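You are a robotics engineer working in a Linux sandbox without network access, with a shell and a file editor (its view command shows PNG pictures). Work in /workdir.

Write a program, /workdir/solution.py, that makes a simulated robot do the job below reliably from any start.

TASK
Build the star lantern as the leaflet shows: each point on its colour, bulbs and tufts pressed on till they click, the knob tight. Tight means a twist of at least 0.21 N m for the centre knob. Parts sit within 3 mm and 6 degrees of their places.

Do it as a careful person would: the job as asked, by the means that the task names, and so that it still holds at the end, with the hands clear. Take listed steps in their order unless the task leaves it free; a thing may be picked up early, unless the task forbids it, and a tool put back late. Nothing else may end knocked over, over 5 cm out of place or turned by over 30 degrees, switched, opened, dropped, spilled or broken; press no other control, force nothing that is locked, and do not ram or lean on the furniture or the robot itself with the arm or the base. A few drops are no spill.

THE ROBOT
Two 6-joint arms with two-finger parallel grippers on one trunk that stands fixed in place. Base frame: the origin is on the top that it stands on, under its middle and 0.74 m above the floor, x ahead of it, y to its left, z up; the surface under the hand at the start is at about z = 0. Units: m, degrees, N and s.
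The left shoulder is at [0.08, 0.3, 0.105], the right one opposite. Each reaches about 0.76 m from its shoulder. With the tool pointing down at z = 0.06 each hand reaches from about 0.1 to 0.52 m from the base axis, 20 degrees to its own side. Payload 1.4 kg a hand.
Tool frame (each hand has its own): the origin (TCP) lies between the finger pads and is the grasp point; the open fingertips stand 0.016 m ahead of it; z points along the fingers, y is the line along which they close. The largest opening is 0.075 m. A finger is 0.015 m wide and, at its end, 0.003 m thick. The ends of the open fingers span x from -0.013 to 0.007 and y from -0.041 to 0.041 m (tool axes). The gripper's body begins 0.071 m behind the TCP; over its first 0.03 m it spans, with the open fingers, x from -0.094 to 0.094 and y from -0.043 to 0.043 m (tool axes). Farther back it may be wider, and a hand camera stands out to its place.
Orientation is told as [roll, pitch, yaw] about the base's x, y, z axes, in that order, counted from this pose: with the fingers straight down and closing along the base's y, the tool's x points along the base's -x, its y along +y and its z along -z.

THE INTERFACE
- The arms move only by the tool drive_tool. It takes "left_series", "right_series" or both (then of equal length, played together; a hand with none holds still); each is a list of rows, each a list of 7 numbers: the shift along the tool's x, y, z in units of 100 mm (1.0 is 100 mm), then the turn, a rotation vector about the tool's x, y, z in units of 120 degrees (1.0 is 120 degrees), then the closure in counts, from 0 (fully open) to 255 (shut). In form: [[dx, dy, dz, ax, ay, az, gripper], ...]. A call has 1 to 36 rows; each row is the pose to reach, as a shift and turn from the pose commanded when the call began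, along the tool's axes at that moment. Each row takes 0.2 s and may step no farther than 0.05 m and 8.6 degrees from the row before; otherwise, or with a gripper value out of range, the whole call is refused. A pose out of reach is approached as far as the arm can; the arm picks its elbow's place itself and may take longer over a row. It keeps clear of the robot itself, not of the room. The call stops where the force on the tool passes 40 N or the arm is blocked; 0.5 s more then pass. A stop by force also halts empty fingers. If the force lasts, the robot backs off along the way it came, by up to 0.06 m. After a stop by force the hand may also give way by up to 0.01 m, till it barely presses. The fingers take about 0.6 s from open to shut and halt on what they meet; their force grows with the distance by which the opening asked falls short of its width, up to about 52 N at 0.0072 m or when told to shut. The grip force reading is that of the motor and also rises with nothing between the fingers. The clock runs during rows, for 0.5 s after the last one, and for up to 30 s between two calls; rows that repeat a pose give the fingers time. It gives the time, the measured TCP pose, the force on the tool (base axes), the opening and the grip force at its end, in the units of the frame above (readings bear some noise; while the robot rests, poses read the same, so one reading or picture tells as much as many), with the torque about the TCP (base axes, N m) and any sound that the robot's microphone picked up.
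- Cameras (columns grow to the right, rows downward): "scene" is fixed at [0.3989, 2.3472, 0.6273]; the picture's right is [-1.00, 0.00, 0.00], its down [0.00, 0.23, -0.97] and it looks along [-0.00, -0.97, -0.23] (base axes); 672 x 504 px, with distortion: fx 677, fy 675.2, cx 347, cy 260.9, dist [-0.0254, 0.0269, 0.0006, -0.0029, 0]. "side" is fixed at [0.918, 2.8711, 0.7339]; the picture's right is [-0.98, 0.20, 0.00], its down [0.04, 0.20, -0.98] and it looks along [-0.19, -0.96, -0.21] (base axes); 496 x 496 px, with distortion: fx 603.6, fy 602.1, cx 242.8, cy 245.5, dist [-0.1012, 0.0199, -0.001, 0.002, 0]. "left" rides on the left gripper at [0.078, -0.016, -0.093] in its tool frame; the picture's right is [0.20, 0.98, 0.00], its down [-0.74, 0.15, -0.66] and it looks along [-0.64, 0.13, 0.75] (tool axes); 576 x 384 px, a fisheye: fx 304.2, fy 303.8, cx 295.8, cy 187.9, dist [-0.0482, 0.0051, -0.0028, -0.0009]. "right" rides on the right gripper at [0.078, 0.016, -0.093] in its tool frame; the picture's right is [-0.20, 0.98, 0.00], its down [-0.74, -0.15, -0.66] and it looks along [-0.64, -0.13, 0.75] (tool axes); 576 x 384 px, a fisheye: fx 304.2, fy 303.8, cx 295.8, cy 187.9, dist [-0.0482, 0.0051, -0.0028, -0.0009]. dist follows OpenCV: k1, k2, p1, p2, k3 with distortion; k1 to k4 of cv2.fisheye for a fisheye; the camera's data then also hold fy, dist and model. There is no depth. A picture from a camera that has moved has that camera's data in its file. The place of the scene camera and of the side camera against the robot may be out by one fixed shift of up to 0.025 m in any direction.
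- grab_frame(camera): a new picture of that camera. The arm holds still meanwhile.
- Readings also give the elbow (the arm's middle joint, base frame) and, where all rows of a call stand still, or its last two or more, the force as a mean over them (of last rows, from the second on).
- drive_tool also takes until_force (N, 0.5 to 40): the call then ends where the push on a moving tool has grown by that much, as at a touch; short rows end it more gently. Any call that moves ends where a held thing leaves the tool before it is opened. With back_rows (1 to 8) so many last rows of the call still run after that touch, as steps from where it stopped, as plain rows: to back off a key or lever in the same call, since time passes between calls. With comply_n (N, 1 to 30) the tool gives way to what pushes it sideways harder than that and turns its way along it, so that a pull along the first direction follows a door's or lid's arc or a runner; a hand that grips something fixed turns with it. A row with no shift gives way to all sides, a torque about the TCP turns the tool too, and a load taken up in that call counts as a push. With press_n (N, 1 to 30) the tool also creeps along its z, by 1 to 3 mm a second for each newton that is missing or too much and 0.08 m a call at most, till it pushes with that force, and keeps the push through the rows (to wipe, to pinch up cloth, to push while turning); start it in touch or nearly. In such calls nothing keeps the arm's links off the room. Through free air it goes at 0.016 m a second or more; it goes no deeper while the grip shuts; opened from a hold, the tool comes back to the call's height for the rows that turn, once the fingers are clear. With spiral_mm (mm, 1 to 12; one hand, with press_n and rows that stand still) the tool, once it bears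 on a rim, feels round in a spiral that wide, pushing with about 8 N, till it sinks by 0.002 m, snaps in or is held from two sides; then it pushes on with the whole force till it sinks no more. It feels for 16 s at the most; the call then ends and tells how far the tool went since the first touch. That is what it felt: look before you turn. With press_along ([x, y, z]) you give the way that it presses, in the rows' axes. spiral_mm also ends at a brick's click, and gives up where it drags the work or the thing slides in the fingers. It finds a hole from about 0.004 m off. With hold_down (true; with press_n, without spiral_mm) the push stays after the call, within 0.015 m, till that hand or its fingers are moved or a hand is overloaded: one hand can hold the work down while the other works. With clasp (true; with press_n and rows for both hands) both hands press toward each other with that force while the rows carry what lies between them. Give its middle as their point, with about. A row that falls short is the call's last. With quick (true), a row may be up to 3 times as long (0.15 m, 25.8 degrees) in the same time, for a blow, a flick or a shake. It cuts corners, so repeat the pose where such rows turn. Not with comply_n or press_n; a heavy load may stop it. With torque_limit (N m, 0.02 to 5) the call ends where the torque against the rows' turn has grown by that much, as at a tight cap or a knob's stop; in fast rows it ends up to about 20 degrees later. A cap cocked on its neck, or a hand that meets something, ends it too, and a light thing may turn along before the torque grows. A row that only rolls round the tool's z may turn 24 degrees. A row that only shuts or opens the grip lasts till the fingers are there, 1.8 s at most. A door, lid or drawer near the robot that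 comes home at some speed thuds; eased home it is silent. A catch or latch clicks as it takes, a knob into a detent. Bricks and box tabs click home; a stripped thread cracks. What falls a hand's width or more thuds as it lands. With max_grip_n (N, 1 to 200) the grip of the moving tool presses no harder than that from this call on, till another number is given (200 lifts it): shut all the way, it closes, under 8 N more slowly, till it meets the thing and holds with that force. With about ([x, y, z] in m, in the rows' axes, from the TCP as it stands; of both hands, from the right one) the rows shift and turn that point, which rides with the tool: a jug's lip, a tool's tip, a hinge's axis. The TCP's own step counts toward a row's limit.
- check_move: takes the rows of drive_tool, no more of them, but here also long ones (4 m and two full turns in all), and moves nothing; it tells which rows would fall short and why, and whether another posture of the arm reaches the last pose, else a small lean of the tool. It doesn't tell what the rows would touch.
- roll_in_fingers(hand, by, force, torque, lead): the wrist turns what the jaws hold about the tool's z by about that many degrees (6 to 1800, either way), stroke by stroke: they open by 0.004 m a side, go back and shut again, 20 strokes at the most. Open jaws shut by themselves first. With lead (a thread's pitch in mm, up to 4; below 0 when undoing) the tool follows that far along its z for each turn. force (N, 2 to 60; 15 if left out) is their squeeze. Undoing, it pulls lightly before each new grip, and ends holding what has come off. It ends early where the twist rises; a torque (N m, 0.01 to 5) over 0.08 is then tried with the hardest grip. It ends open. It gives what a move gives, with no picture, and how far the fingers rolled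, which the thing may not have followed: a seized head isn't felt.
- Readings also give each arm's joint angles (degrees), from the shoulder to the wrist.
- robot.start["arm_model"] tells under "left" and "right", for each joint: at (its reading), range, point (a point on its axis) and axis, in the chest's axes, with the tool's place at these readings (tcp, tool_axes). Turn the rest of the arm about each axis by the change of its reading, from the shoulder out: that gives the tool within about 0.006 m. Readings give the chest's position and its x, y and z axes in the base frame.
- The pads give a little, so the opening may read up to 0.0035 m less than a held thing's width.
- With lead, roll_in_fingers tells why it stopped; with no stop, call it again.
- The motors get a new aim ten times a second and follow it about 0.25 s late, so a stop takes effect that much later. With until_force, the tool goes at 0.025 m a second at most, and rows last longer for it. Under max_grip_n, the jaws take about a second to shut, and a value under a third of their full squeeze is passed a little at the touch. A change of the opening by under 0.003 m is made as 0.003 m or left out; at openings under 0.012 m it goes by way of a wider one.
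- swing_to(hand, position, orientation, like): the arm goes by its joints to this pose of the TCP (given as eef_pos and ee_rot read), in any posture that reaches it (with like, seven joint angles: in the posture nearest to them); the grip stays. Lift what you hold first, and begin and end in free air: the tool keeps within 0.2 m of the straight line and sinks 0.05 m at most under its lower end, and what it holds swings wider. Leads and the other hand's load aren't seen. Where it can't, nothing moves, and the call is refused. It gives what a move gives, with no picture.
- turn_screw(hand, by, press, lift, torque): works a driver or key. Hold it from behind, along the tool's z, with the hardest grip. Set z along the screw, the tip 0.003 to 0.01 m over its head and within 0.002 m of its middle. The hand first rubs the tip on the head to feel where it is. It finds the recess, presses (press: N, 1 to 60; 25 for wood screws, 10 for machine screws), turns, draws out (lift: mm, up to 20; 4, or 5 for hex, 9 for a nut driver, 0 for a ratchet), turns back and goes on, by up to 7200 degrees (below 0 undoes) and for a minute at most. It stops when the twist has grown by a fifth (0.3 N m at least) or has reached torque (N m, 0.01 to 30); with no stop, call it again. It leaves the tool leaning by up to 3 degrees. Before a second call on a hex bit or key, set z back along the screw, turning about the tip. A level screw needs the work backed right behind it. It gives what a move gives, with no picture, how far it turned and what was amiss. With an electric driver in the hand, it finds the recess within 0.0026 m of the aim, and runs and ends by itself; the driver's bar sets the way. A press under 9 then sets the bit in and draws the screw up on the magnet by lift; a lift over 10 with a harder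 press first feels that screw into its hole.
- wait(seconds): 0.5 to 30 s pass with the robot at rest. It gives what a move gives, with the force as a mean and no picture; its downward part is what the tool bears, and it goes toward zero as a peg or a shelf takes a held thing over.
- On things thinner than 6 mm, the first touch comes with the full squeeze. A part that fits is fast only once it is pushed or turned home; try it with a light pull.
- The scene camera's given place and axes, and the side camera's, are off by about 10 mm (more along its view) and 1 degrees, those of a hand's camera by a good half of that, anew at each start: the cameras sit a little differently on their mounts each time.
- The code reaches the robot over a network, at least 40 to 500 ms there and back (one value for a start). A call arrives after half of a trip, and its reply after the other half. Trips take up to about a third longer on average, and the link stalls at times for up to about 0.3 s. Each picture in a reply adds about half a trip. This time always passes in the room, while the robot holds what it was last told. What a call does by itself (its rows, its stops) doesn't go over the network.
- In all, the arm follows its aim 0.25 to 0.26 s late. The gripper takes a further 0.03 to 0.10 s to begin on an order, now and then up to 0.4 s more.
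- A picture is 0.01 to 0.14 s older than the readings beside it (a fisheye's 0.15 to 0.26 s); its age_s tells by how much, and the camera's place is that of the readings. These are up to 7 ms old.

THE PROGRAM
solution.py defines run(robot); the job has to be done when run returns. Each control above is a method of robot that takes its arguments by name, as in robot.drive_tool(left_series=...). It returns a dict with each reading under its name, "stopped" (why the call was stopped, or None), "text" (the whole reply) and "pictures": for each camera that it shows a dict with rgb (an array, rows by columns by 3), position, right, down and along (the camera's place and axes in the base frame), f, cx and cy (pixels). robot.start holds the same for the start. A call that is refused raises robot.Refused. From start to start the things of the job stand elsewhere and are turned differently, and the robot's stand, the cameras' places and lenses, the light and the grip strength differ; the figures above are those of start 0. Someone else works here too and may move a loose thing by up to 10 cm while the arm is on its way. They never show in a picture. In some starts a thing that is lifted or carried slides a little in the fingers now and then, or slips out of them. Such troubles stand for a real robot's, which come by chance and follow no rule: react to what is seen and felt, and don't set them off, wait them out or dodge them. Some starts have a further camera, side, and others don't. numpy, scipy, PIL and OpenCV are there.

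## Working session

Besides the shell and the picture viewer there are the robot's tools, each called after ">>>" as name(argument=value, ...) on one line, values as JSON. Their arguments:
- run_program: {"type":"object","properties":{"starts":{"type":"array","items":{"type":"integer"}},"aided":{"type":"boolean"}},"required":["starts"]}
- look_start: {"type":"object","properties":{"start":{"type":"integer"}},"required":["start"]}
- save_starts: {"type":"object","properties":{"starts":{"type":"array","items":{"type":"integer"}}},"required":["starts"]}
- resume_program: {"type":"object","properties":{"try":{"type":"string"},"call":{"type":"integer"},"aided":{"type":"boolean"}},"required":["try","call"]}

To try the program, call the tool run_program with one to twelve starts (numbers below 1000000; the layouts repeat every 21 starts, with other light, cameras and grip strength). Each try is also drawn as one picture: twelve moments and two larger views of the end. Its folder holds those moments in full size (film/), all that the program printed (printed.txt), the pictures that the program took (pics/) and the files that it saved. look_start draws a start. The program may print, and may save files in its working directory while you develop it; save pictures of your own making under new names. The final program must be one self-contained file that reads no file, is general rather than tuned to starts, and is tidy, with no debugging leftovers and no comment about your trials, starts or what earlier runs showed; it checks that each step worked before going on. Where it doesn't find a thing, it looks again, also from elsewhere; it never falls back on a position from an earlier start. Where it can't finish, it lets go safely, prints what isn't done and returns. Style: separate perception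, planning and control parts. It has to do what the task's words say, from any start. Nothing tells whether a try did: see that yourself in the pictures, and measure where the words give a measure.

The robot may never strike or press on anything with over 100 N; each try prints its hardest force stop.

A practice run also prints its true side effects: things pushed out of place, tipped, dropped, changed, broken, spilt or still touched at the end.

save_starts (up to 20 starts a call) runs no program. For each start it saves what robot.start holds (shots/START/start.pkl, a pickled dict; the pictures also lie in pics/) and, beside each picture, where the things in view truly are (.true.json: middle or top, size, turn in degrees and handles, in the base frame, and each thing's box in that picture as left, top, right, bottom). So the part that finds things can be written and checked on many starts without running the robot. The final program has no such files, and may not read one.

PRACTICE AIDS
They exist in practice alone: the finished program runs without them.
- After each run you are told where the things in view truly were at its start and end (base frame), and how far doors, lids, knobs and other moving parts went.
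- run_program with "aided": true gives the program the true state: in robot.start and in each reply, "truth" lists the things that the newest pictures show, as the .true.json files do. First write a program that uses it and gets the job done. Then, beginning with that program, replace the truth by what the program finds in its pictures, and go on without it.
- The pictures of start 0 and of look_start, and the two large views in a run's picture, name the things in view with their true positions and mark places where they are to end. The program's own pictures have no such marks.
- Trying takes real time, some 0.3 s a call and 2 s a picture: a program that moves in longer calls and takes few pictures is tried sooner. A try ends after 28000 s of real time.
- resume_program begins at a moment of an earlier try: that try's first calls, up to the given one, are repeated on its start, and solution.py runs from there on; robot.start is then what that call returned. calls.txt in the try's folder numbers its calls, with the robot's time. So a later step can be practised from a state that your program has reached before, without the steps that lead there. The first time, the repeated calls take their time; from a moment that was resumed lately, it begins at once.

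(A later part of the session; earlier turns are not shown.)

```bash
cd /workdir && cat parts/55_grips.py parts/57_reach.py parts/60_control.py
```

```text
# =============================================================================
# Planning: grips
# =============================================================================

# How each kind is held: height of the fingertips on it, its width there (mm), and the squeeze (N).
GRIPS = {"bulb": (13.0, 18.0, 30), "point": (50.0, 15.7, 50), "rosette": (8.0, 27.7, 40),
         "knob": (3.5, 29.8, 50), "tuft": (6.0, 27.0, 30), "frame": (62.0, 7.5, 25)}
FINGERTIPS = np.array([FINGER["tip"], FINGER["tip_back"]]) * [MM, 0, MM]
PAD, HEEL = np.array([0, 0, 9 * MM]), np.array([[-92 * MM, 0, -53 * MM]])
PITCHES = np.arange(-150, 151, 5) * DEG


def grip_pose(kind, heading, pitch):
    """The tool's pose in the axes of a part that it holds."""
    rot = tool_turn(heading, pitch)
    place = -rot @ PAD
    place[..., 2] = GRIPS[kind][0] * MM - (rot @ FINGERTIPS.T)[..., 2, :].min(-1)
    return pose(place, rot)


def above_table(tool):
    """A tool pose, raised if its fingertips would touch the table."""
    return shifted(tool, UP * max(3 * MM - apply(tool, FINGERTIPS)[:, 2].min(), 0))


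def squeezed(held):
    """A part's pose in the tool's axes once the pads have drawn its axis between them."""
    axis = held[:3, 2]
    held = pose(PAD, Rotation.from_rotvec(np.cross(axis, unit(axis * [1, 0, 1]))).as_matrix()) @ pose(-PAD) @ held
    return shifted(held, [0, -held[1, 3], 0])


def tipped(thing):
    return lean_of(thing.pose) > 30 * DEG


def approach_opening(kind):
    return (GRIPS[kind][1] + 18) * MM


def rise_of(kind):
    """How far the hand comes straight down on a part."""
    return 0.06 if kind == "point" else 0.04


def pitch_of(tools):
    return np.arctan2(-tools[..., 2, 0], -tools[..., 2, 2])


def tool_costs(room, tools, rise):
    """How awkward it is for one arm to come down by rise on each tool pose; inf where it fails."""
    low, low_margin = room.arm.solve(shifted(tools, UP * 0.008))
    high, high_margin = room.arm.solve(shifted(tools, UP * rise))
    margin = np.minimum(low_margin, high_margin)
    costs = np.full(margin.shape, np.inf)
    ok = margin > 2.5 * DEG
    if ok.any():
        gap = np.minimum(room.gap(low[ok]), room.gap(high[ok]) - 0.004)
        body = np.minimum(room.body_gap(low[ok]), room.body_gap(high[ok]))
        cost = ((pitch_of(tools[ok]) - 10 * DEG) / (35 * DEG)) ** 2
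        cost += (low[ok][:, 4] / (45 * DEG)) ** 2 + (low[ok][:, 5] / (130 * DEG)) ** 2
        cost += 3 * np.exp(-margin[ok] / (4 * DEG)) + 12 * np.exp(-gap / 0.004) + 8 * np.exp(-body / 0.014)
        costs[ok] = np.where((gap > 0.003) & (body > 0), cost, np.inf)
    return costs


def hold_costs(room, tools, rise):
    """The same for a hand that grips: its fingers have to close level, and it must not lean onto the table."""
    ok = (np.abs(tools[..., 2, 1]) < 0.18) & (np.abs(pitch_of(tools) - 12 * DEG) < 56 * DEG)
    ok[ok] = apply(tools[ok], HEEL)[:, 0, 2] > 2 * MM
    costs = np.full(ok.shape, np.inf)
    costs[ok] = tool_costs(room, tools[ok], rise)
    return costs


def grip_costs(room, kind, places, rise=None):
    """The cost of each grip (pitch by heading) on a part at each place."""
    return hold_costs(room, places[..., None, None, :, :] @ grip_pose(kind, HEADINGS, PITCHES[:, None]), rise or rise_of(kind))


def too_slanted(kind, pitch):
    """Whether a kind has to be pressed on, and the wrist cannot do so at that pitch."""
    return (kind in PRESSED) & (np.abs(pitch - 12 * DEG) > 36 * DEG)


def with_first_turn(kind, costs):
    """Costs by heading at a seat; the knob also needs the headings of its first turn."""
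    return np.max([np.roll(costs, k, -1) for k in range(4 if kind == "knob" else 1)], axis=0)


def staging_spots(world, thing, rest):
    """Places between the things at which one of them can be set down in a rest, and the turns in which it fits at each."""
    others = np.array([t.home[:2] for t in world.things if t.home is not None])
    cells = table_grid(0.045, zip(others.min(0), others.max(0)))
    cells = cells[over_cloud(cells, others, 0.02)]
    places = pose(cells[:, None]) @ TURNS @ rest
    points = apply(pose(cells[:, None]) @ TURNS, cover_of(apply(rest, thing.shape.corners))).reshape(-1, 3)
    blocked = taken(world.standing(but=thing), points, 0.02) | (np.hypot(*points.T[:2]) < 0.08)
    blocked |= np.all(np.abs(np.abs(points[:, :2]) - [0.06, 0.3]) < [0.07, 0.125], axis=1)
    fits = ~blocked.reshape(len(cells), len(HEADINGS), -1).any(2)
    return places[fits.any(1)], fits[fits.any(1)]


def lying_rests(thing):
    """The rests of a thing on its side, first the one that is most like its present pose."""
    return sorted((rest for rest in thing.shape.rests if abs(rest[2, 2]) < 0.5), key=lambda rest: -rest[2, :3] @ thing.pose[2, :3])


@dataclass(eq=False)
class Transfer:
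    """One carry of a part: the hand, its grip in the part's axes, and the staging place unless it goes to its seat."""

    hand: str
    pitch: float
    grip: np.ndarray
    staging: np.ndarray | None
    cost: float


@dataclass
class Stroke:
    """How a hand turns the knob: from a heading, clockwise by sweep."""

    hand: str
    pitch: float
    heading: float
    sweep: float


def shunned(hand, failed):
    """Extra costs, by pitch, of grips like those of the plans that have failed."""
    return sum((1.5 * (np.abs(PITCHES - plan.pitch) < 8 * DEG) for plan in failed if plan and plan.hand == hand), 0 * PITCHES)


EXTRA_CARRY = 2.5


def stagings(world, rooms, thing, yaw):
    """Poses in which a thing can be set down to be gripped anew, and the costs of its grips there by hand."""
    places, costs = [], []
    for turns, fits in zip(*staging_spots(world, thing, flat_pose(0, 0, yaw))):
        first = np.array([grip_costs(room, thing.kind, turns[0]) for room in rooms.values()])
        places += list(turns[fits])
        costs += [np.roll(first, -k, -1) for k in np.flatnonzero(fits)]
    for rest in lying_rests(thing)[:int(tipped(thing))]:
        spots = list(zip(*staging_spots(world, thing, rest)))
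        for turns, fits in spots[::len(spots) // 25 + 1]:
            places += list(turns[fits])
            costs += list(np.stack([grip_costs(room, thing.kind, turns[fits]) for room in rooms.values()], 1))
    return np.array(places), np.array(costs, np.float32)


def plan_transfer(world, rooms, thing, goal, failed=()):
    """The first carry of the easiest way to bring a thing to goal, over staging spots if need be; or None."""
    def costs_at(place):
        return np.array([grip_costs(room, thing.kind, place) for room in rooms.values()])

    def any_way(costs):
        return np.broadcast_to(costs.min(-1, keepdims=True), costs.shape) if thing.shape.round else costs

    source = costs_at(thing.pose) + np.array([shunned(hand, failed) for hand in rooms])[..., None]
    onward = at_goal = any_way(with_first_turn(thing.kind, costs_at(goal))) + 2 * EXTRA_CARRY * too_slanted(thing.kind, PITCHES)[:, None]
    if (source + onward).min() > EXTRA_CARRY + 1:
        places, staged = stagings(world, rooms, thing, yaw_of(goal))
        for _ in range(3 if len(places) else 0):
            extra = EXTRA_CARRY * (1 + 3 * (thing.kind == "bulb") * (places[:, 2, 2] > 0.5))
            via = any_way(staged) + (extra + (any_way(staged) + onward).min((1, 2, 3)))[:, None, None, None]
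            onward = np.minimum(at_goal, via.min(0))
    total = source + onward
    if not np.isfinite(total.min()):
        return None
    best = hand, pitch, heading = np.unravel_index(total.argmin(), total.shape)
    staging = places[via[:, hand, pitch, heading].argmin()] if onward[best] < at_goal[best] else None
    return Transfer(list(rooms)[hand], PITCHES[pitch], grip_pose(thing.kind, HEADINGS[heading], PITCHES[pitch]), staging, total.min())


def easiest_turn(room, thing, place, at_seat):
    """The pose at a place that is the easiest for the hand that holds a thing; None if it cannot get there."""
    places = place @ (TURNS if thing.shape.round else TURNS[:1])
    costs = hold_costs(room, places @ inverse(thing.pose), rise_of(thing.kind))
    costs = with_first_turn(thing.kind, costs) if at_seat else costs
    return places[costs.argmin()] if np.isfinite(costs.min()) else None


def easiest_spot(world, room, thing):
    """The free pose on the table that is the easiest for the hand that holds a thing, upright if it can be; or None."""
    for rest in [pose()] + lying_rests(thing):
        places, fits = staging_spots(world, thing, rest)
        places = (places[fits][:, None] @ TURNS[::12 if thing.shape.round else 24]).reshape(-1, 4, 4)
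        costs = hold_costs(room, places @ inverse(thing.pose), rise_of(thing.kind))
        if np.isfinite(costs).any():
            return places[costs.argmin()]
    return None


def plan_stroke(rooms, knob, failed=()):
    """The best stroke for turning the knob; or None."""
    offers = []
    for hand, room in rooms.items():
        costs = grip_costs(room, knob.kind, pose(knob.pose[:3, 3]), rise=0.015)
        for pitch, row, extra in zip(PITCHES, costs, shunned(hand, failed)):
            for first, heading in enumerate(HEADINGS):
                run = list(itertools.takewhile(lambda cost: cost < 6.5, np.roll(row[::-1], first + 1)[:14]))
                if len(run) > 2:
                    offers.append((len(run) - 1.5 * (np.mean(run) + extra), Stroke(hand, pitch, heading, (len(run) - 1) * HEADINGS[1])))
    return max(offers, key=lambda offer: offer[0], default=(0, None))[1]


# =============================================================================
# Planning: bringing far things within reach
# =============================================================================

FAIR_REACH, BEST_REACH, HANDY_POINT, FRAME_ROOM = (0.22, 0.42), (0.3, 0.38), 0.65, 0.18
SHUT_TIPS = np.array([(x, y, z) for x, z in FINGERTIPS[:, ::2] for y in (-2.5 * MM, 2.5 * MM)])


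def reach_to(places):
    """The distance of places from the nearer arm."""
    return np.min([np.linalg.norm((places - chain.base)[..., :2], axis=-1) for chain in CHAINS.values()], axis=0)


def plan_frame_shift(world, frame, band):
    """A free shift over the table that brings the frame's distance from an arm toward a band; or None."""
    def misfit(places):
        return np.abs(reach_to(places) - np.clip(reach_to(places), *band))

    centre, shifts = frame.pose[:3, 3] * [1, 1, 0], table_grid(0.01, [(-0.11, 0.115)] * 2)
    shifts = shifts[np.abs(np.linalg.norm(shifts, axis=1) - 0.065) < 0.05]
    others = [t for t in world.things if t.pose is not None and t is not frame and t not in frame.mounted]
    rims = np.vstack([apply(t.pose, footprint(body, 10 * MM)) for t in others for body in t.shape.bodies]) * [1, 1, 0]
    needed = np.minimum(np.linalg.norm(rims - centre, axis=1) - 0.003, FRAME_ROOM)
    free = np.all(from_segment(rims, centre, centre + shifts) > needed, axis=1)
    gains = misfit(centre) - misfit(centre + shifts)
    worth = np.where(free & (gains > 0.025), gains - 0.25 * np.linalg.norm(shifts, axis=1), 0)
    worth[np.linalg.norm(centre + shifts, axis=1) < min(np.linalg.norm(centre), 0.3)] = 0
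    return shifts[worth.argmax()] if worth.max() > 0 else None


def plan_slide(rooms, kind, place, shift):
    """The hand and the grip with which a handle of a kind is slid from a place by shift; or None."""
    costs = np.array([np.max([grip_costs(room, kind, shifted(place, shift * share), 0.03) for share in (0, 0.5, 1)], axis=0)
                      for room in rooms.values()])
    hand, pitch, heading = np.unravel_index(costs.argmin(), costs.shape)
    return (list(rooms)[hand], grip_pose(kind, HEADINGS[heading], PITCHES[pitch])) if np.isfinite(costs.min()) else None


def nearer_places(world, rooms, point):
    """Free shifts over the table after which a far point can be gripped, and what that costs; best first."""
    shifts = table_grid(0.015, [(-0.135, 0.14)] * 2)
    lengths, reach = np.linalg.norm(shifts, axis=1), reach_to(point.pose[:3, 3] + shifts)
    ways = apply(point.pose, footprint(point.shape.corners, 8 * MM)) + shifts[:, None, None] * np.linspace(0.25, 1, 7)[:, None, None]
    free = ~taken(world.standing(but=point), ways.reshape(-1, 3), 0.01).reshape(len(shifts), -1).any(1)
    shifts = shifts[free & (lengths < 0.14) & (reach < reach_to(point.pose[:3, 3]) - 0.015) & (reach > HANDY_POINT - 0.02)]
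    costs = np.array([min(grip_costs(room, point.kind, shifted(point.pose, shift)).min() for room in rooms.values())
                      + 10 * np.linalg.norm(shift) for shift in shifts])
    return [(shifts[i], costs[i]) for i in np.argsort(costs) if np.isfinite(costs[i])]


def plan_draw(places, rooms, point):
    """The hand, the spot of its fingertips and its pose on a point's top, and the shift to one of the places; or None."""
    lead, swing, pitch, roll = np.reshape(np.meshgrid(np.arange(14, 25, 5) * MM, np.arange(-15, 16, 5) * DEG,
                                                      np.arange(50, 73, 4) * DEG, np.arange(-105, 106, 15) * DEG), (4, -1))
    offers = []
    for hand, room in rooms.items():
        away = unit((point.pose[:3, 3] - room.arm.chain.base) * [1, 1, 0])
        rots = tool_turn(bearing(away) + swing, pitch, roll)
        tips = SHUT_TIPS[(rots @ SHUT_TIPS.T)[:, 2].argmin(1)]
        tools = pose(point.pose[:3, 3] + UP * POINT_TOP * MM - lead[:, None] * away - np.einsum("nij,nj->ni", rots, tips), rots)
        at_start = tool_costs(room, tools, 0.03) + 150 * lead
        able = np.argsort(at_start)[:150]
        for shift, cost in places[:12]:
            costs = at_start[able] + tool_costs(room, shifted(tools[able], shift / 2), 0.03) + tool_costs(room, shifted(tools[able], shift), 0.03)
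            best = able[costs.argmin()]
            offers.append((cost + costs.min() / 3, hand, tips[best], inverse(point.pose) @ tools[best], shift))
    best = min(offers, key=lambda offer: offer[0], default=(np.inf,))
    return best[1:] if np.isfinite(best[0]) else None


# =============================================================================
# Control
# =============================================================================

FRICTION = np.array([0.35, 0.24, 0.53, 0.65, 0.75, 0.75]) * DEG
FRICTION_PER_LOAD = np.array([0, 0.138, 0.08, 0.27, 0.28, 0]) * DEG
SAG = np.array([0, 0.06, 0.02, 0.025, 0, 0])
AIM_SCATTER = np.array([0.4, 0.6, 0.8, 0.5, 0.3, 0.3]) * DEG
OPENINGS, CLOSURES = (0, 0.008, 0.016, 0.028, 0.04, 0.057, 0.075), (255, 230, 200, 160, 120, 60, 0)
ROW_SHIFT, ROW_TURN, MOST_ROWS = 0.046, 8 * DEG, 36


class Trouble(Exception):
    """A step did not go as planned; doubted is a thing that has to be looked for anew."""

    def __init__(self, text, doubted=None):
        super().__init__(text)
        self.doubted = doubted


class Missing(Trouble):
    """A thing is not where it was."""

    def __init__(self, thing):
        super().__init__(f"the {thing.name} is not where it was", thing)


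def friction(weight):
    """How far a joint's command has to lead before the joint moves."""
    return FRICTION + FRICTION_PER_LOAD * np.abs(weight)


def closure_for(opening):
    return float(np.interp(opening, OPENINGS, CLOSURES))


class Arm:
    """Drives one arm by its joints, with the friction and the give of each allowed for."""

    def __init__(self, robot, hand, world):
        self.robot, self.hand, self.world = robot, hand, world
        self.calibration, self.chain = world.arms[hand], CHAINS[hand]
        self.command = self.joints_in(robot.start)
        self.links = self.command - give(-gravity(self.chain, self.command))
        self.closure, self.clicks = 0, 0
        self.learnt = np.zeros((3, 6))
        self.read(robot.start)

    def joints_in(self, reply):
        rot = Rotation.from_euler("xyz", reply[f"{self.hand}_ee_rot"], degrees=True).as_matrix() @ DOWN
        return self.chain.solve(pose(reply[f"{self.hand}_eef_pos"], rot))[0]

    def read(self, reply):
        """Takes in a reply; a link stays where it was for as long as the slack of its joint allows."""
        self.reply, self.motors, self.opening = reply, self.joints_in(reply), reply[f"{self.hand}_opening"]
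        self.clicks += any(line.startswith("heard:") and ("snap" in line or "click" in line) for line in reply["text"].splitlines())
        weight, lead = gravity(self.chain, self.motors), self.command - self.motors
        limit = np.maximum(friction(weight), np.abs(lead) - AIM_SCATTER)
        most, least = (give(STIFFNESS * np.clip(lead + s * AIM_SCATTER, -limit, limit) - weight) for s in (1, -1))
        self.links = np.clip(self.links, self.motors - most, self.motors - least)
        self.world.follow(self.hand, self.motors)

    @property
    def angles(self):
        return self.motors + self.calibration.lead(self.motors - self.links)

    @property
    def tool(self):
        return self.calibration.tool(self.angles)

    def state(self, picture=None):
        return View(self.hand, picture, self.motors, self.motors - self.links, self.opening)

    def view(self):
        return self.state(Picture(self.robot.grab_frame(camera=self.hand)["pictures"][self.hand]))

    def twist_about(self, point):
        """The torque on the tool about the upright axis through a point."""
        force, torque = (self.reply[f"{self.hand}_wrist_{name}"] for name in ("force", "torque"))
        return torque[2] + np.cross(self.tool[:3, 3] - point, force)[2]

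    def rows(self, start, commands):
        """The rows of one call that lead from the command start through these commands."""
        moves = inverse(self.chain.tool(start)) @ self.chain.tool(np.array(commands))
        turns = Rotation.from_matrix(moves[:, :3, :3]).as_rotvec() / (120 * DEG)
        return {f"{self.hand}_series": np.c_[moves[:, :3, 3] * 10, turns, np.full(len(moves), self.closure)].tolist()}

    def steps_between(self, a, b, speed=1.0):
        """How many rows it takes from one set of joint values to another."""
        tools = self.chain.tool(np.linspace(a, b, 9))
        steps = np.array([difference(p, q) for p, q in itertools.pairwise(tools)]).reshape(-1, 2, 3)
        return int((8 * np.linalg.norm(steps, axis=2) / (ROW_SHIFT, ROW_TURN)).max() / speed) + 1

    def drive(self, commands, **options):
        """Plays joint commands, a row each."""
        commands = np.clip(commands, self.chain.low + DEG / 2, self.chain.high - DEG / 2)
        commands = np.vstack([np.linspace(a, b, self.steps_between(a, b) + 1)[1:]
                              for a, b in itertools.pairwise([self.command, *commands])])
        for part in np.array_split(commands, (len(commands) - 1) // MOST_ROWS + 1):
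            reply = self.robot.drive_tool(**self.rows(self.command, part), **options)
            self.command = self.joints_in(reply) if reply["stopped"] else part[-1]
            self.read(reply)
            if reply["stopped"]:
                log("STOP", reply["stopped"])
                self.regain()
                raise Trouble(reply["stopped"])

    def regain(self):
        """Makes the robot's commanded pose the one where the arm stands."""
        self.command, self.learnt[0] = self.motors, 0
        with suppress(self.robot.Refused):
            self.read(self.robot.swing_to(hand=self.hand, position=list(self.reply[f"{self.hand}_eef_pos"]),
                                          orientation=list(self.reply[f"{self.hand}_ee_rot"])))

    def command_for(self, angles, sense=0, load=0.0):
        """The command that brings the links to angles, each moving in its sense, against a load on the joints."""
        weight = gravity(self.chain, angles)
        lead = sense * friction(weight) + self.learnt[sense, range(6)] + (load - SAG * weight) / STIFFNESS
        return angles - self.calibration.lead(give(STIFFNESS * lead - weight)) + lead

    def follow(self, path, hold=2, load=lambda angles: 0.0):
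        """Carries the links through path, a row for each of its points; returns the sense of their last steps."""
        at, commands = self.angles, []
        for angles in path:
            sense = np.where(np.abs(angles - at) > 0.02 * DEG, np.sign(angles - at), 0).astype(int)
            at = np.where(sense, angles, at)
            commands.append(self.command_for(at, sense, load(at)))
        before = self.angles  # dev
        self.drive(commands + commands[-1:] * hold)
        log_move(self, before, at, sense)
        return sense

    def travel(self, waypoints, speed=0.8):
        """Goes by way of these joint values; returns whether the robot has let the arm get about as far as the last."""
        self.learnt[0] = 0
        self.follow(np.vstack([np.linspace(a, b, self.steps_between(a, b, speed) + 1)[1:] for a, b in itertools.pairwise(waypoints)]))
        if np.any(np.abs(self.command - self.motors) > friction(gravity(self.chain, self.motors)) + 2.5 * DEG):
            log("SHORT", (self.command - self.motors) / DEG)
            self.regain()
        return np.abs(self.angles - waypoints[-1]).max() < 12 * DEG

    def line(self, goal):
        """Moves the tool straight to a pose."""
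        start = self.tool
        twist = difference(goal, start)
        count = int(max(np.linalg.norm(twist[:3]) / 0.008, np.linalg.norm(twist[3:]) / (4 * DEG))) + 2
        self.follow(self.calibration.solve(np.array([nudged(start, twist * s) for s in np.arange(1, count + 1) / count]))[0])

    def aim(self, point, goal, with_yaw=False):
        """Joint values at which a point of the tool lies as in the tool pose goal, by shoulder and wrist alone."""
        angles, target = self.angles, apply(goal, point[None])[0]
        axes, joints = ([0, 1, 2, 5], [1, 3, 4, 5]) if with_yaw else ([0, 1, 2], [1, 3, 4])
        for _ in range(3):
            tool = self.calibration.tool(angles)
            miss = np.r_[target - apply(tool, point[None])[0], difference(goal, tool)[3:]]
            slopes = self.chain.jacobian(angles, apply(self.chain.tool(angles), point[None])[0])
            angles[joints] += np.linalg.solve(slopes[axes][:, joints], miss[axes])
        return angles

    def miss(self, point, goal, with_yaw=False):
        """How far off its goal the point would come down by the shoulder alone."""
        step = (self.aim(point, goal, with_yaw) - self.angles)[3:]
        slopes = self.chain.jacobian(self.angles, apply(self.chain.tool(self.angles), point[None])[0])[:, 3:]
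        return np.linalg.norm(np.r_[slopes[:2] @ step, with_yaw * 0.05 * slopes[5] @ step])

    def settle(self, point, goal, tolerance, with_yaw=False):
        """Trims the wrist until the shoulder alone will bring the point down on its goal; learns what each joint needs."""
        for _ in range(14):
            if self.miss(point, goal, with_yaw) < tolerance:
                return
            step = (self.aim(point, goal, with_yaw) - self.angles) * [0, 0, 0, 1, 1, 1]
            step[np.abs(step) * [0, 0, 0, 0.22, 0.17, 0.07] < tolerance / 2] = 0
            before = self.angles  # dev
            target = self.angles + 0.85 * step
            sense = self.follow([target])
            error = np.where(sense, 0.2 * np.clip(target - self.angles, -0.6 * DEG, 0.6 * DEG), 0.7 * (target - self.angles))
            self.learnt[sense, range(6)] = np.clip(self.learnt[sense, range(6)] + error, -2 * DEG, 2 * DEG)
            log("trim", step[3:] / DEG, (self.angles - before) / DEG, self.learnt[:, 2:5].ravel() / DEG, level=2)

    def dip(self, shoulder, rows=3):
        """Turns the shoulder alone to an angle."""
        self.follow(np.linspace(self.angles, self.angles + (shoulder - self.angles[1]) * np.eye(6)[1], rows + 1)[1:])

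    def pressing(self, point, force):
        """The joint torques, by posture, with which a point of the tool pushes straight down."""
        return lambda angles: -force * self.chain.jacobian(angles, apply(self.chain.tool(angles), point[None])[0])[2]

    def push(self, point, goal, force, **options):
        """Pushes down with a point of the tool, where the tool pose goal has it. A stop only ends the push."""
        angles = self.aim(point, goal)
        with suppress(Trouble):
            self.drive([self.command_for(angles, 0, self.pressing(point, force)(angles))] * 3, **options)

    def rise(self, height):
        """Lifts the tool straight up, by as much of a height as the arm can."""
        tools = np.array([shifted(self.tool, UP * height * share) for share in (1, 0.75, 0.5, 0.25)])
        self.line(tools[(self.calibration.solve(tools)[1] > 0).argmax()])

    def rest(self):
        self.drive([self.command_for(self.angles)] * 3)

    def fingers(self, opening, **options):
        """Sets the fingers while the links stay where they are."""
        self.closure = closure_for(opening)
        self.drive([self.command_for(self.angles)] * 6, **options)
```

```bash
cd /workdir && cat parts/65_rig.py parts/67_survey.py
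```

```text
PARKED = np.array([0, -35, 105, 70, 0, 0]) * DEG
TRAVEL_FLOOR, SEARCH_FLOOR, LANTERN_HEIGHT = 0.02, 0.07, 0.085
NUDGE = np.array([MM, MM, 0, 0, 0, 0.5 * DEG])


def parked(arm):
    return np.abs(arm.angles - PARKED).max() < 12 * DEG


class Rig:
    """Both arms among the things: moves that keep clear, and looks that keep the world up to date."""

    def __init__(self, robot, world):
        self.robot, self.world = robot, world
        self.arms = {hand: Arm(robot, hand, world) for hand in CHAINS}
        self.frame, self.leaflet, self.block = (next(t for t in world.things if t.kind == k) for k in ("frame", "leaflet", "block"))
        self.rng = np.random.default_rng(0)
        self.samples, self.view = {}, None

    def other(self, arm):
        return next(other for other in self.arms.values() if other is not arm)

    def held(self, arm):
        return next((thing for thing in self.world.things if thing.holder == arm.hand), None)

    def room(self, arm, floor=TRAVEL_FLOOR):
        other, held = self.other(arm), self.held(arm)
        if self.frame.pose is None and self.frame.mounted:
            floor = LANTERN_HEIGHT
        balls = whole_arm(other.chain, other.angles, other.opening)
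        return Room(self.world, arm.hand, arm.opening, balls, held and load_balls(held, held.pose), floor=floor)

    def go(self, arm, choices, floor=TRAVEL_FLOOR):
        """Takes the arm to the first of these joint values that it gets to."""
        room = self.room(arm, floor)
        for angles in choices[:4]:
            route = room.route(arm.angles, angles, self.rng)
            if route is not None and arm.travel(route):
                return
        raise Trouble("there is no free way for the arm")

    def hover(self, arm, tool):
        """Takes the hand to a little above a tool pose."""
        angles, margins = arm.calibration.solve(np.array([shifted(tool, UP * h) for h in (0.04, 0.025, 0.012, 0)]))
        self.go(arm, angles[(margins > DEG) & (self.room(arm).body_gap(angles) > 0)])

    def face(self, arm, thing, sample):
        """Turns the arm's camera on a thing; sample is a view by it with the hand as it is."""
        self.go(arm, lookouts_on(self.world, self.room(arm, SEARCH_FLOOR), sample, arm.angles, thing, self.rng), SEARCH_FLOOR)

    def look(self, arm, *things):
        """Takes a picture and fits these things and the lantern in it; returns those that it bears out."""
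        self.view = arm.view()
        landmarks = [t for t in self.frame.landmarks if t.pose is not None and expected(self.world, self.view, t)]
        return [thing for thing in dict.fromkeys((*landmarks, *things)) if track(self.world, self.view, thing).good]

    def verify(self, arm, thing, *others):
        """Makes sure that a thing is where it is thought to be, if need be from elsewhere; returns whether the arm has stayed."""
        for attempt in range(3):
            if attempt:
                self.face(arm, thing, self.view)
            self.world.loosen(thing, NUDGE / 2 if thing is self.frame and not attempt else 4 * NUDGE)
            if set(self.look(arm, thing, *others)) & set(thing.landmarks):
                return not attempt
        raise Missing(thing)

    def approach(self, arm, tool, thing, *others):
        """Takes the hand over the pose tool() and makes sure of the thing there."""
        self.hover(arm, tool())
        if not self.verify(arm, thing, *others):
            self.hover(arm, tool())

    def park(self, arm, floor=TRAVEL_FLOOR):
        if not parked(arm):
            self.go(arm, [PARKED] * 3, floor)

    def rooms_for(self, thing, opening=None):
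        """Each arm's room for handling a thing while the other arm is parked."""
        opening = opening or approach_opening(thing.kind)
        return {hand: Room(self.world, hand, opening, whole_arm(self.other(arm).chain, PARKED, 0), ignore=thing)
                for hand, arm in self.arms.items()}


# =============================================================================
# Looking round
# =============================================================================

class Survey:
    """Finds things by looking where the table has not been seen well yet."""

    def __init__(self, rig, area=AREA, fallen=False):
        self.rig, self.world, self.area, self.fallen = rig, rig.world, area, fallen
        self.cells = table_grid((area[0][1] - area[0][0]) / 28, area) + UP * 0.02
        self.seen = np.zeros(len(self.cells))
        self.views, self.doubts = [], 0

    def take(self, arm):
        """Takes a picture; it also has to show the frame at its place, once that is known."""
        view, frame = arm.view(), self.rig.frame
        self.views = self.views[-23:] + [view]
        self.seen = np.maximum(self.seen, sight(self.world, view, self.world.camera(view), self.cells))
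        if frame.pose is not None:
            fits = confirm(self.world, [view], frame)
            self.doubts = 0 if any(fit.good for fit in fits) else self.doubts + bool(fits)
            if self.doubts > 1:
                raise Missing(frame)
        return view

    def interest(self):
        """How much each cell is worth a look: nothing behind the wall, under the frame or out of reach."""
        worth = ~taken([t for t in self.world.standing() if t.kind == "leaflet" or t.kind == "frame" and not self.fallen], self.cells)
        worth &= np.hypot(self.cells[:, 0] - 0.06, np.abs(self.cells[:, 1]) - 0.3) < 0.85
        if self.rig.leaflet.pose is not None:
            worth &= apply(inverse(self.rig.leaflet.pose), self.cells)[:, 0] < 0.2
        centre = (0.4, 0.1) if self.rig.frame.pose is None else self.rig.frame.pose[:2, 3]
        return worth * np.clip((0.7 - np.linalg.norm(self.cells[:, :2] - centre, axis=1)) / 0.2, 0.05, 1)

    def explore(self, arms):
        """Takes the one picture that shows the most that is new."""
        offers, interest = [], self.interest()
        for arm in arms:
            angles, cameras = lookouts(self.rig.room(arm, SEARCH_FLOOR), self.rig.rng)
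            gains = (sight(self.world, self.rig.samples[arm.hand], cameras[:250], self.cells) - self.seen).clip(0) @ interest
            gains /= effort(arm.angles, angles[:250])
            offers.append((gains.max(initial=0), arm, angles[np.argsort(-gains)]))
        _, arm, choices = max(offers, key=lambda offer: offer[0])
        with suppress(Trouble):
            self.rig.go(arm, choices, SEARCH_FLOOR)
        return self.take(arm)

    def find_large(self, thing, arms, tries):
        """Looks for the frame or the leaflet, in one picture after another."""
        for view in self.views[::-1] + [None] * tries:
            if find(self.world, [view or self.explore(arms)], [thing], self.area):
                return True
            if view is None and (self.interest() @ (self.seen > 0.2)) > 0.9 * self.interest().sum():
                self.seen *= 0.3
        return False

    def find_small(self, things, arms, batches):
        """Looks for the parts, with more pictures for as long as one is missing."""
        for count in batches:
            for _ in range(count):
                self.explore(arms)
            for name in dict.fromkeys(thing.name for thing in things):
                missing = [thing for thing in things if thing.name == name and thing.pose is None]
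                find(self.world, self.views, missing, self.area, self.fallen)
                for thing in missing:
                    if self.fallen and thing.pose is not None:
                        self.inspect(thing, arms)
            if all(thing.pose is not None for thing in things):
                return True
            self.seen *= 0.5
        return False

    def inspect(self, thing, arms):
        """Looks at a thing from close by and from several sides, and finds it anew in those pictures alone."""
        rig, views = self.rig, []
        for _ in range(4):
            eyes = [self.world.camera(view)[:3, 3] for view in views]
            offers = [(*close_ups(self.world, rig.room(arm), rig.samples[arm.hand], thing, eyes, rig.rng), arm) for arm in arms]
            choices, _, arm = max(offers, key=lambda offer: offer[1].max(initial=0))
            with suppress(Trouble):
                rig.go(arm, choices)
            views.append(self.take(arm))
        area = apply(thing.pose, thing.shape.corners).mean(0)[:2, None] + np.array([-1, 1]) * (0.025 + thing.shape.radius / 2)
        self.world.forget(thing)
        log_views(self.world, views, thing, area)
        find(self.world, views, [thing], area, fallen=True)

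    def calibrate(self, arm, count):
        """Learns an arm's errors from pictures of the frame taken in different postures."""
        for _ in range(count):
            with suppress(Trouble):
                self.rig.face(arm, self.rig.frame, self.rig.samples[arm.hand])
            self.take(arm)
        with suppress(Trouble):
            self.rig.park(arm, SEARCH_FLOOR)


def place_block(rig):
    """The block lies under the row of bulbs that stand in it."""
    row = np.array([thing.pose[:3, 3] for thing in rig.world.standing() if in_block(thing)])
    if len(row) > 1 and (rig.block.pose is None or not taken([rig.block], row).all()):
        direction = np.linalg.svd(row - row.mean(0))[2][0]
        rig.world.put(rig.block, flat_pose(*row.mean(0)[:2], bearing(direction)), np.zeros(6))


def find_all(rig, survey):
    world, arms = rig.world, list(rig.arms.values())
    for thing in (rig.frame, rig.leaflet):
        if not survey.find_large(thing, arms, 24):
            raise Trouble(f"the {thing.name} is not to be seen")
    for arm in arms:
        survey.calibrate(arm, 5)
    world.loosen(rig.leaflet, NEW_SPREAD)
    confirm(world, survey.views, rig.leaflet)
    survey.find_small([thing for thing in world.things if thing.name in SEATS], arms, (9, 5, 5, 5, 5))
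    place_block(rig)
    for thing in world.things:
        thing.home = None if thing.pose is None else thing.pose[:3, 3]


def look_round(rig):
    """Calibrates both arms and finds all things; begins anew if the frame is moved meanwhile."""
    survey = Survey(rig)
    for arm in rig.arms.values():
        rig.samples[arm.hand] = survey.take(arm)
        rig.world.fit_mount(rig.samples[arm.hand])
    for arm in rig.arms.values():
        arm.travel([arm.angles, PARKED])
    for _ in range(3):
        with suppress(Missing):
            return find_all(rig, survey)
        log("!! frame moved in survey")
        survey = Survey(rig)
        for thing in rig.world.things:
            if thing is not rig.leaflet:
                rig.world.forget(thing)
    return find_all(rig, survey)


def look_for(rig, things, near=None):
    """Finds things of one kind anew: first round a place, then on the whole table."""
    arms = list(rig.arms.values())
    for area in ([near[:2, None] + [-0.17, 0.17]] if near is not None else []) + [AREA]:
        survey = Survey(rig, area, fallen=True)
        if things[0] is rig.frame:
            found = survey.find_large(rig.frame, arms, 10)
            if found:
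                survey.calibrate(rig.arms[survey.views[-1].hand], 2)
        else:
            found = survey.find_small(things, arms, (12, 8, 8) if area is AREA else (4, 4))
        if found:
            break
    if things[0].kind == "bulb":
        place_block(rig)
    if all(thing.pose is None for thing in things):
        raise Trouble(f"the {things[0].name} is not to be seen")
```

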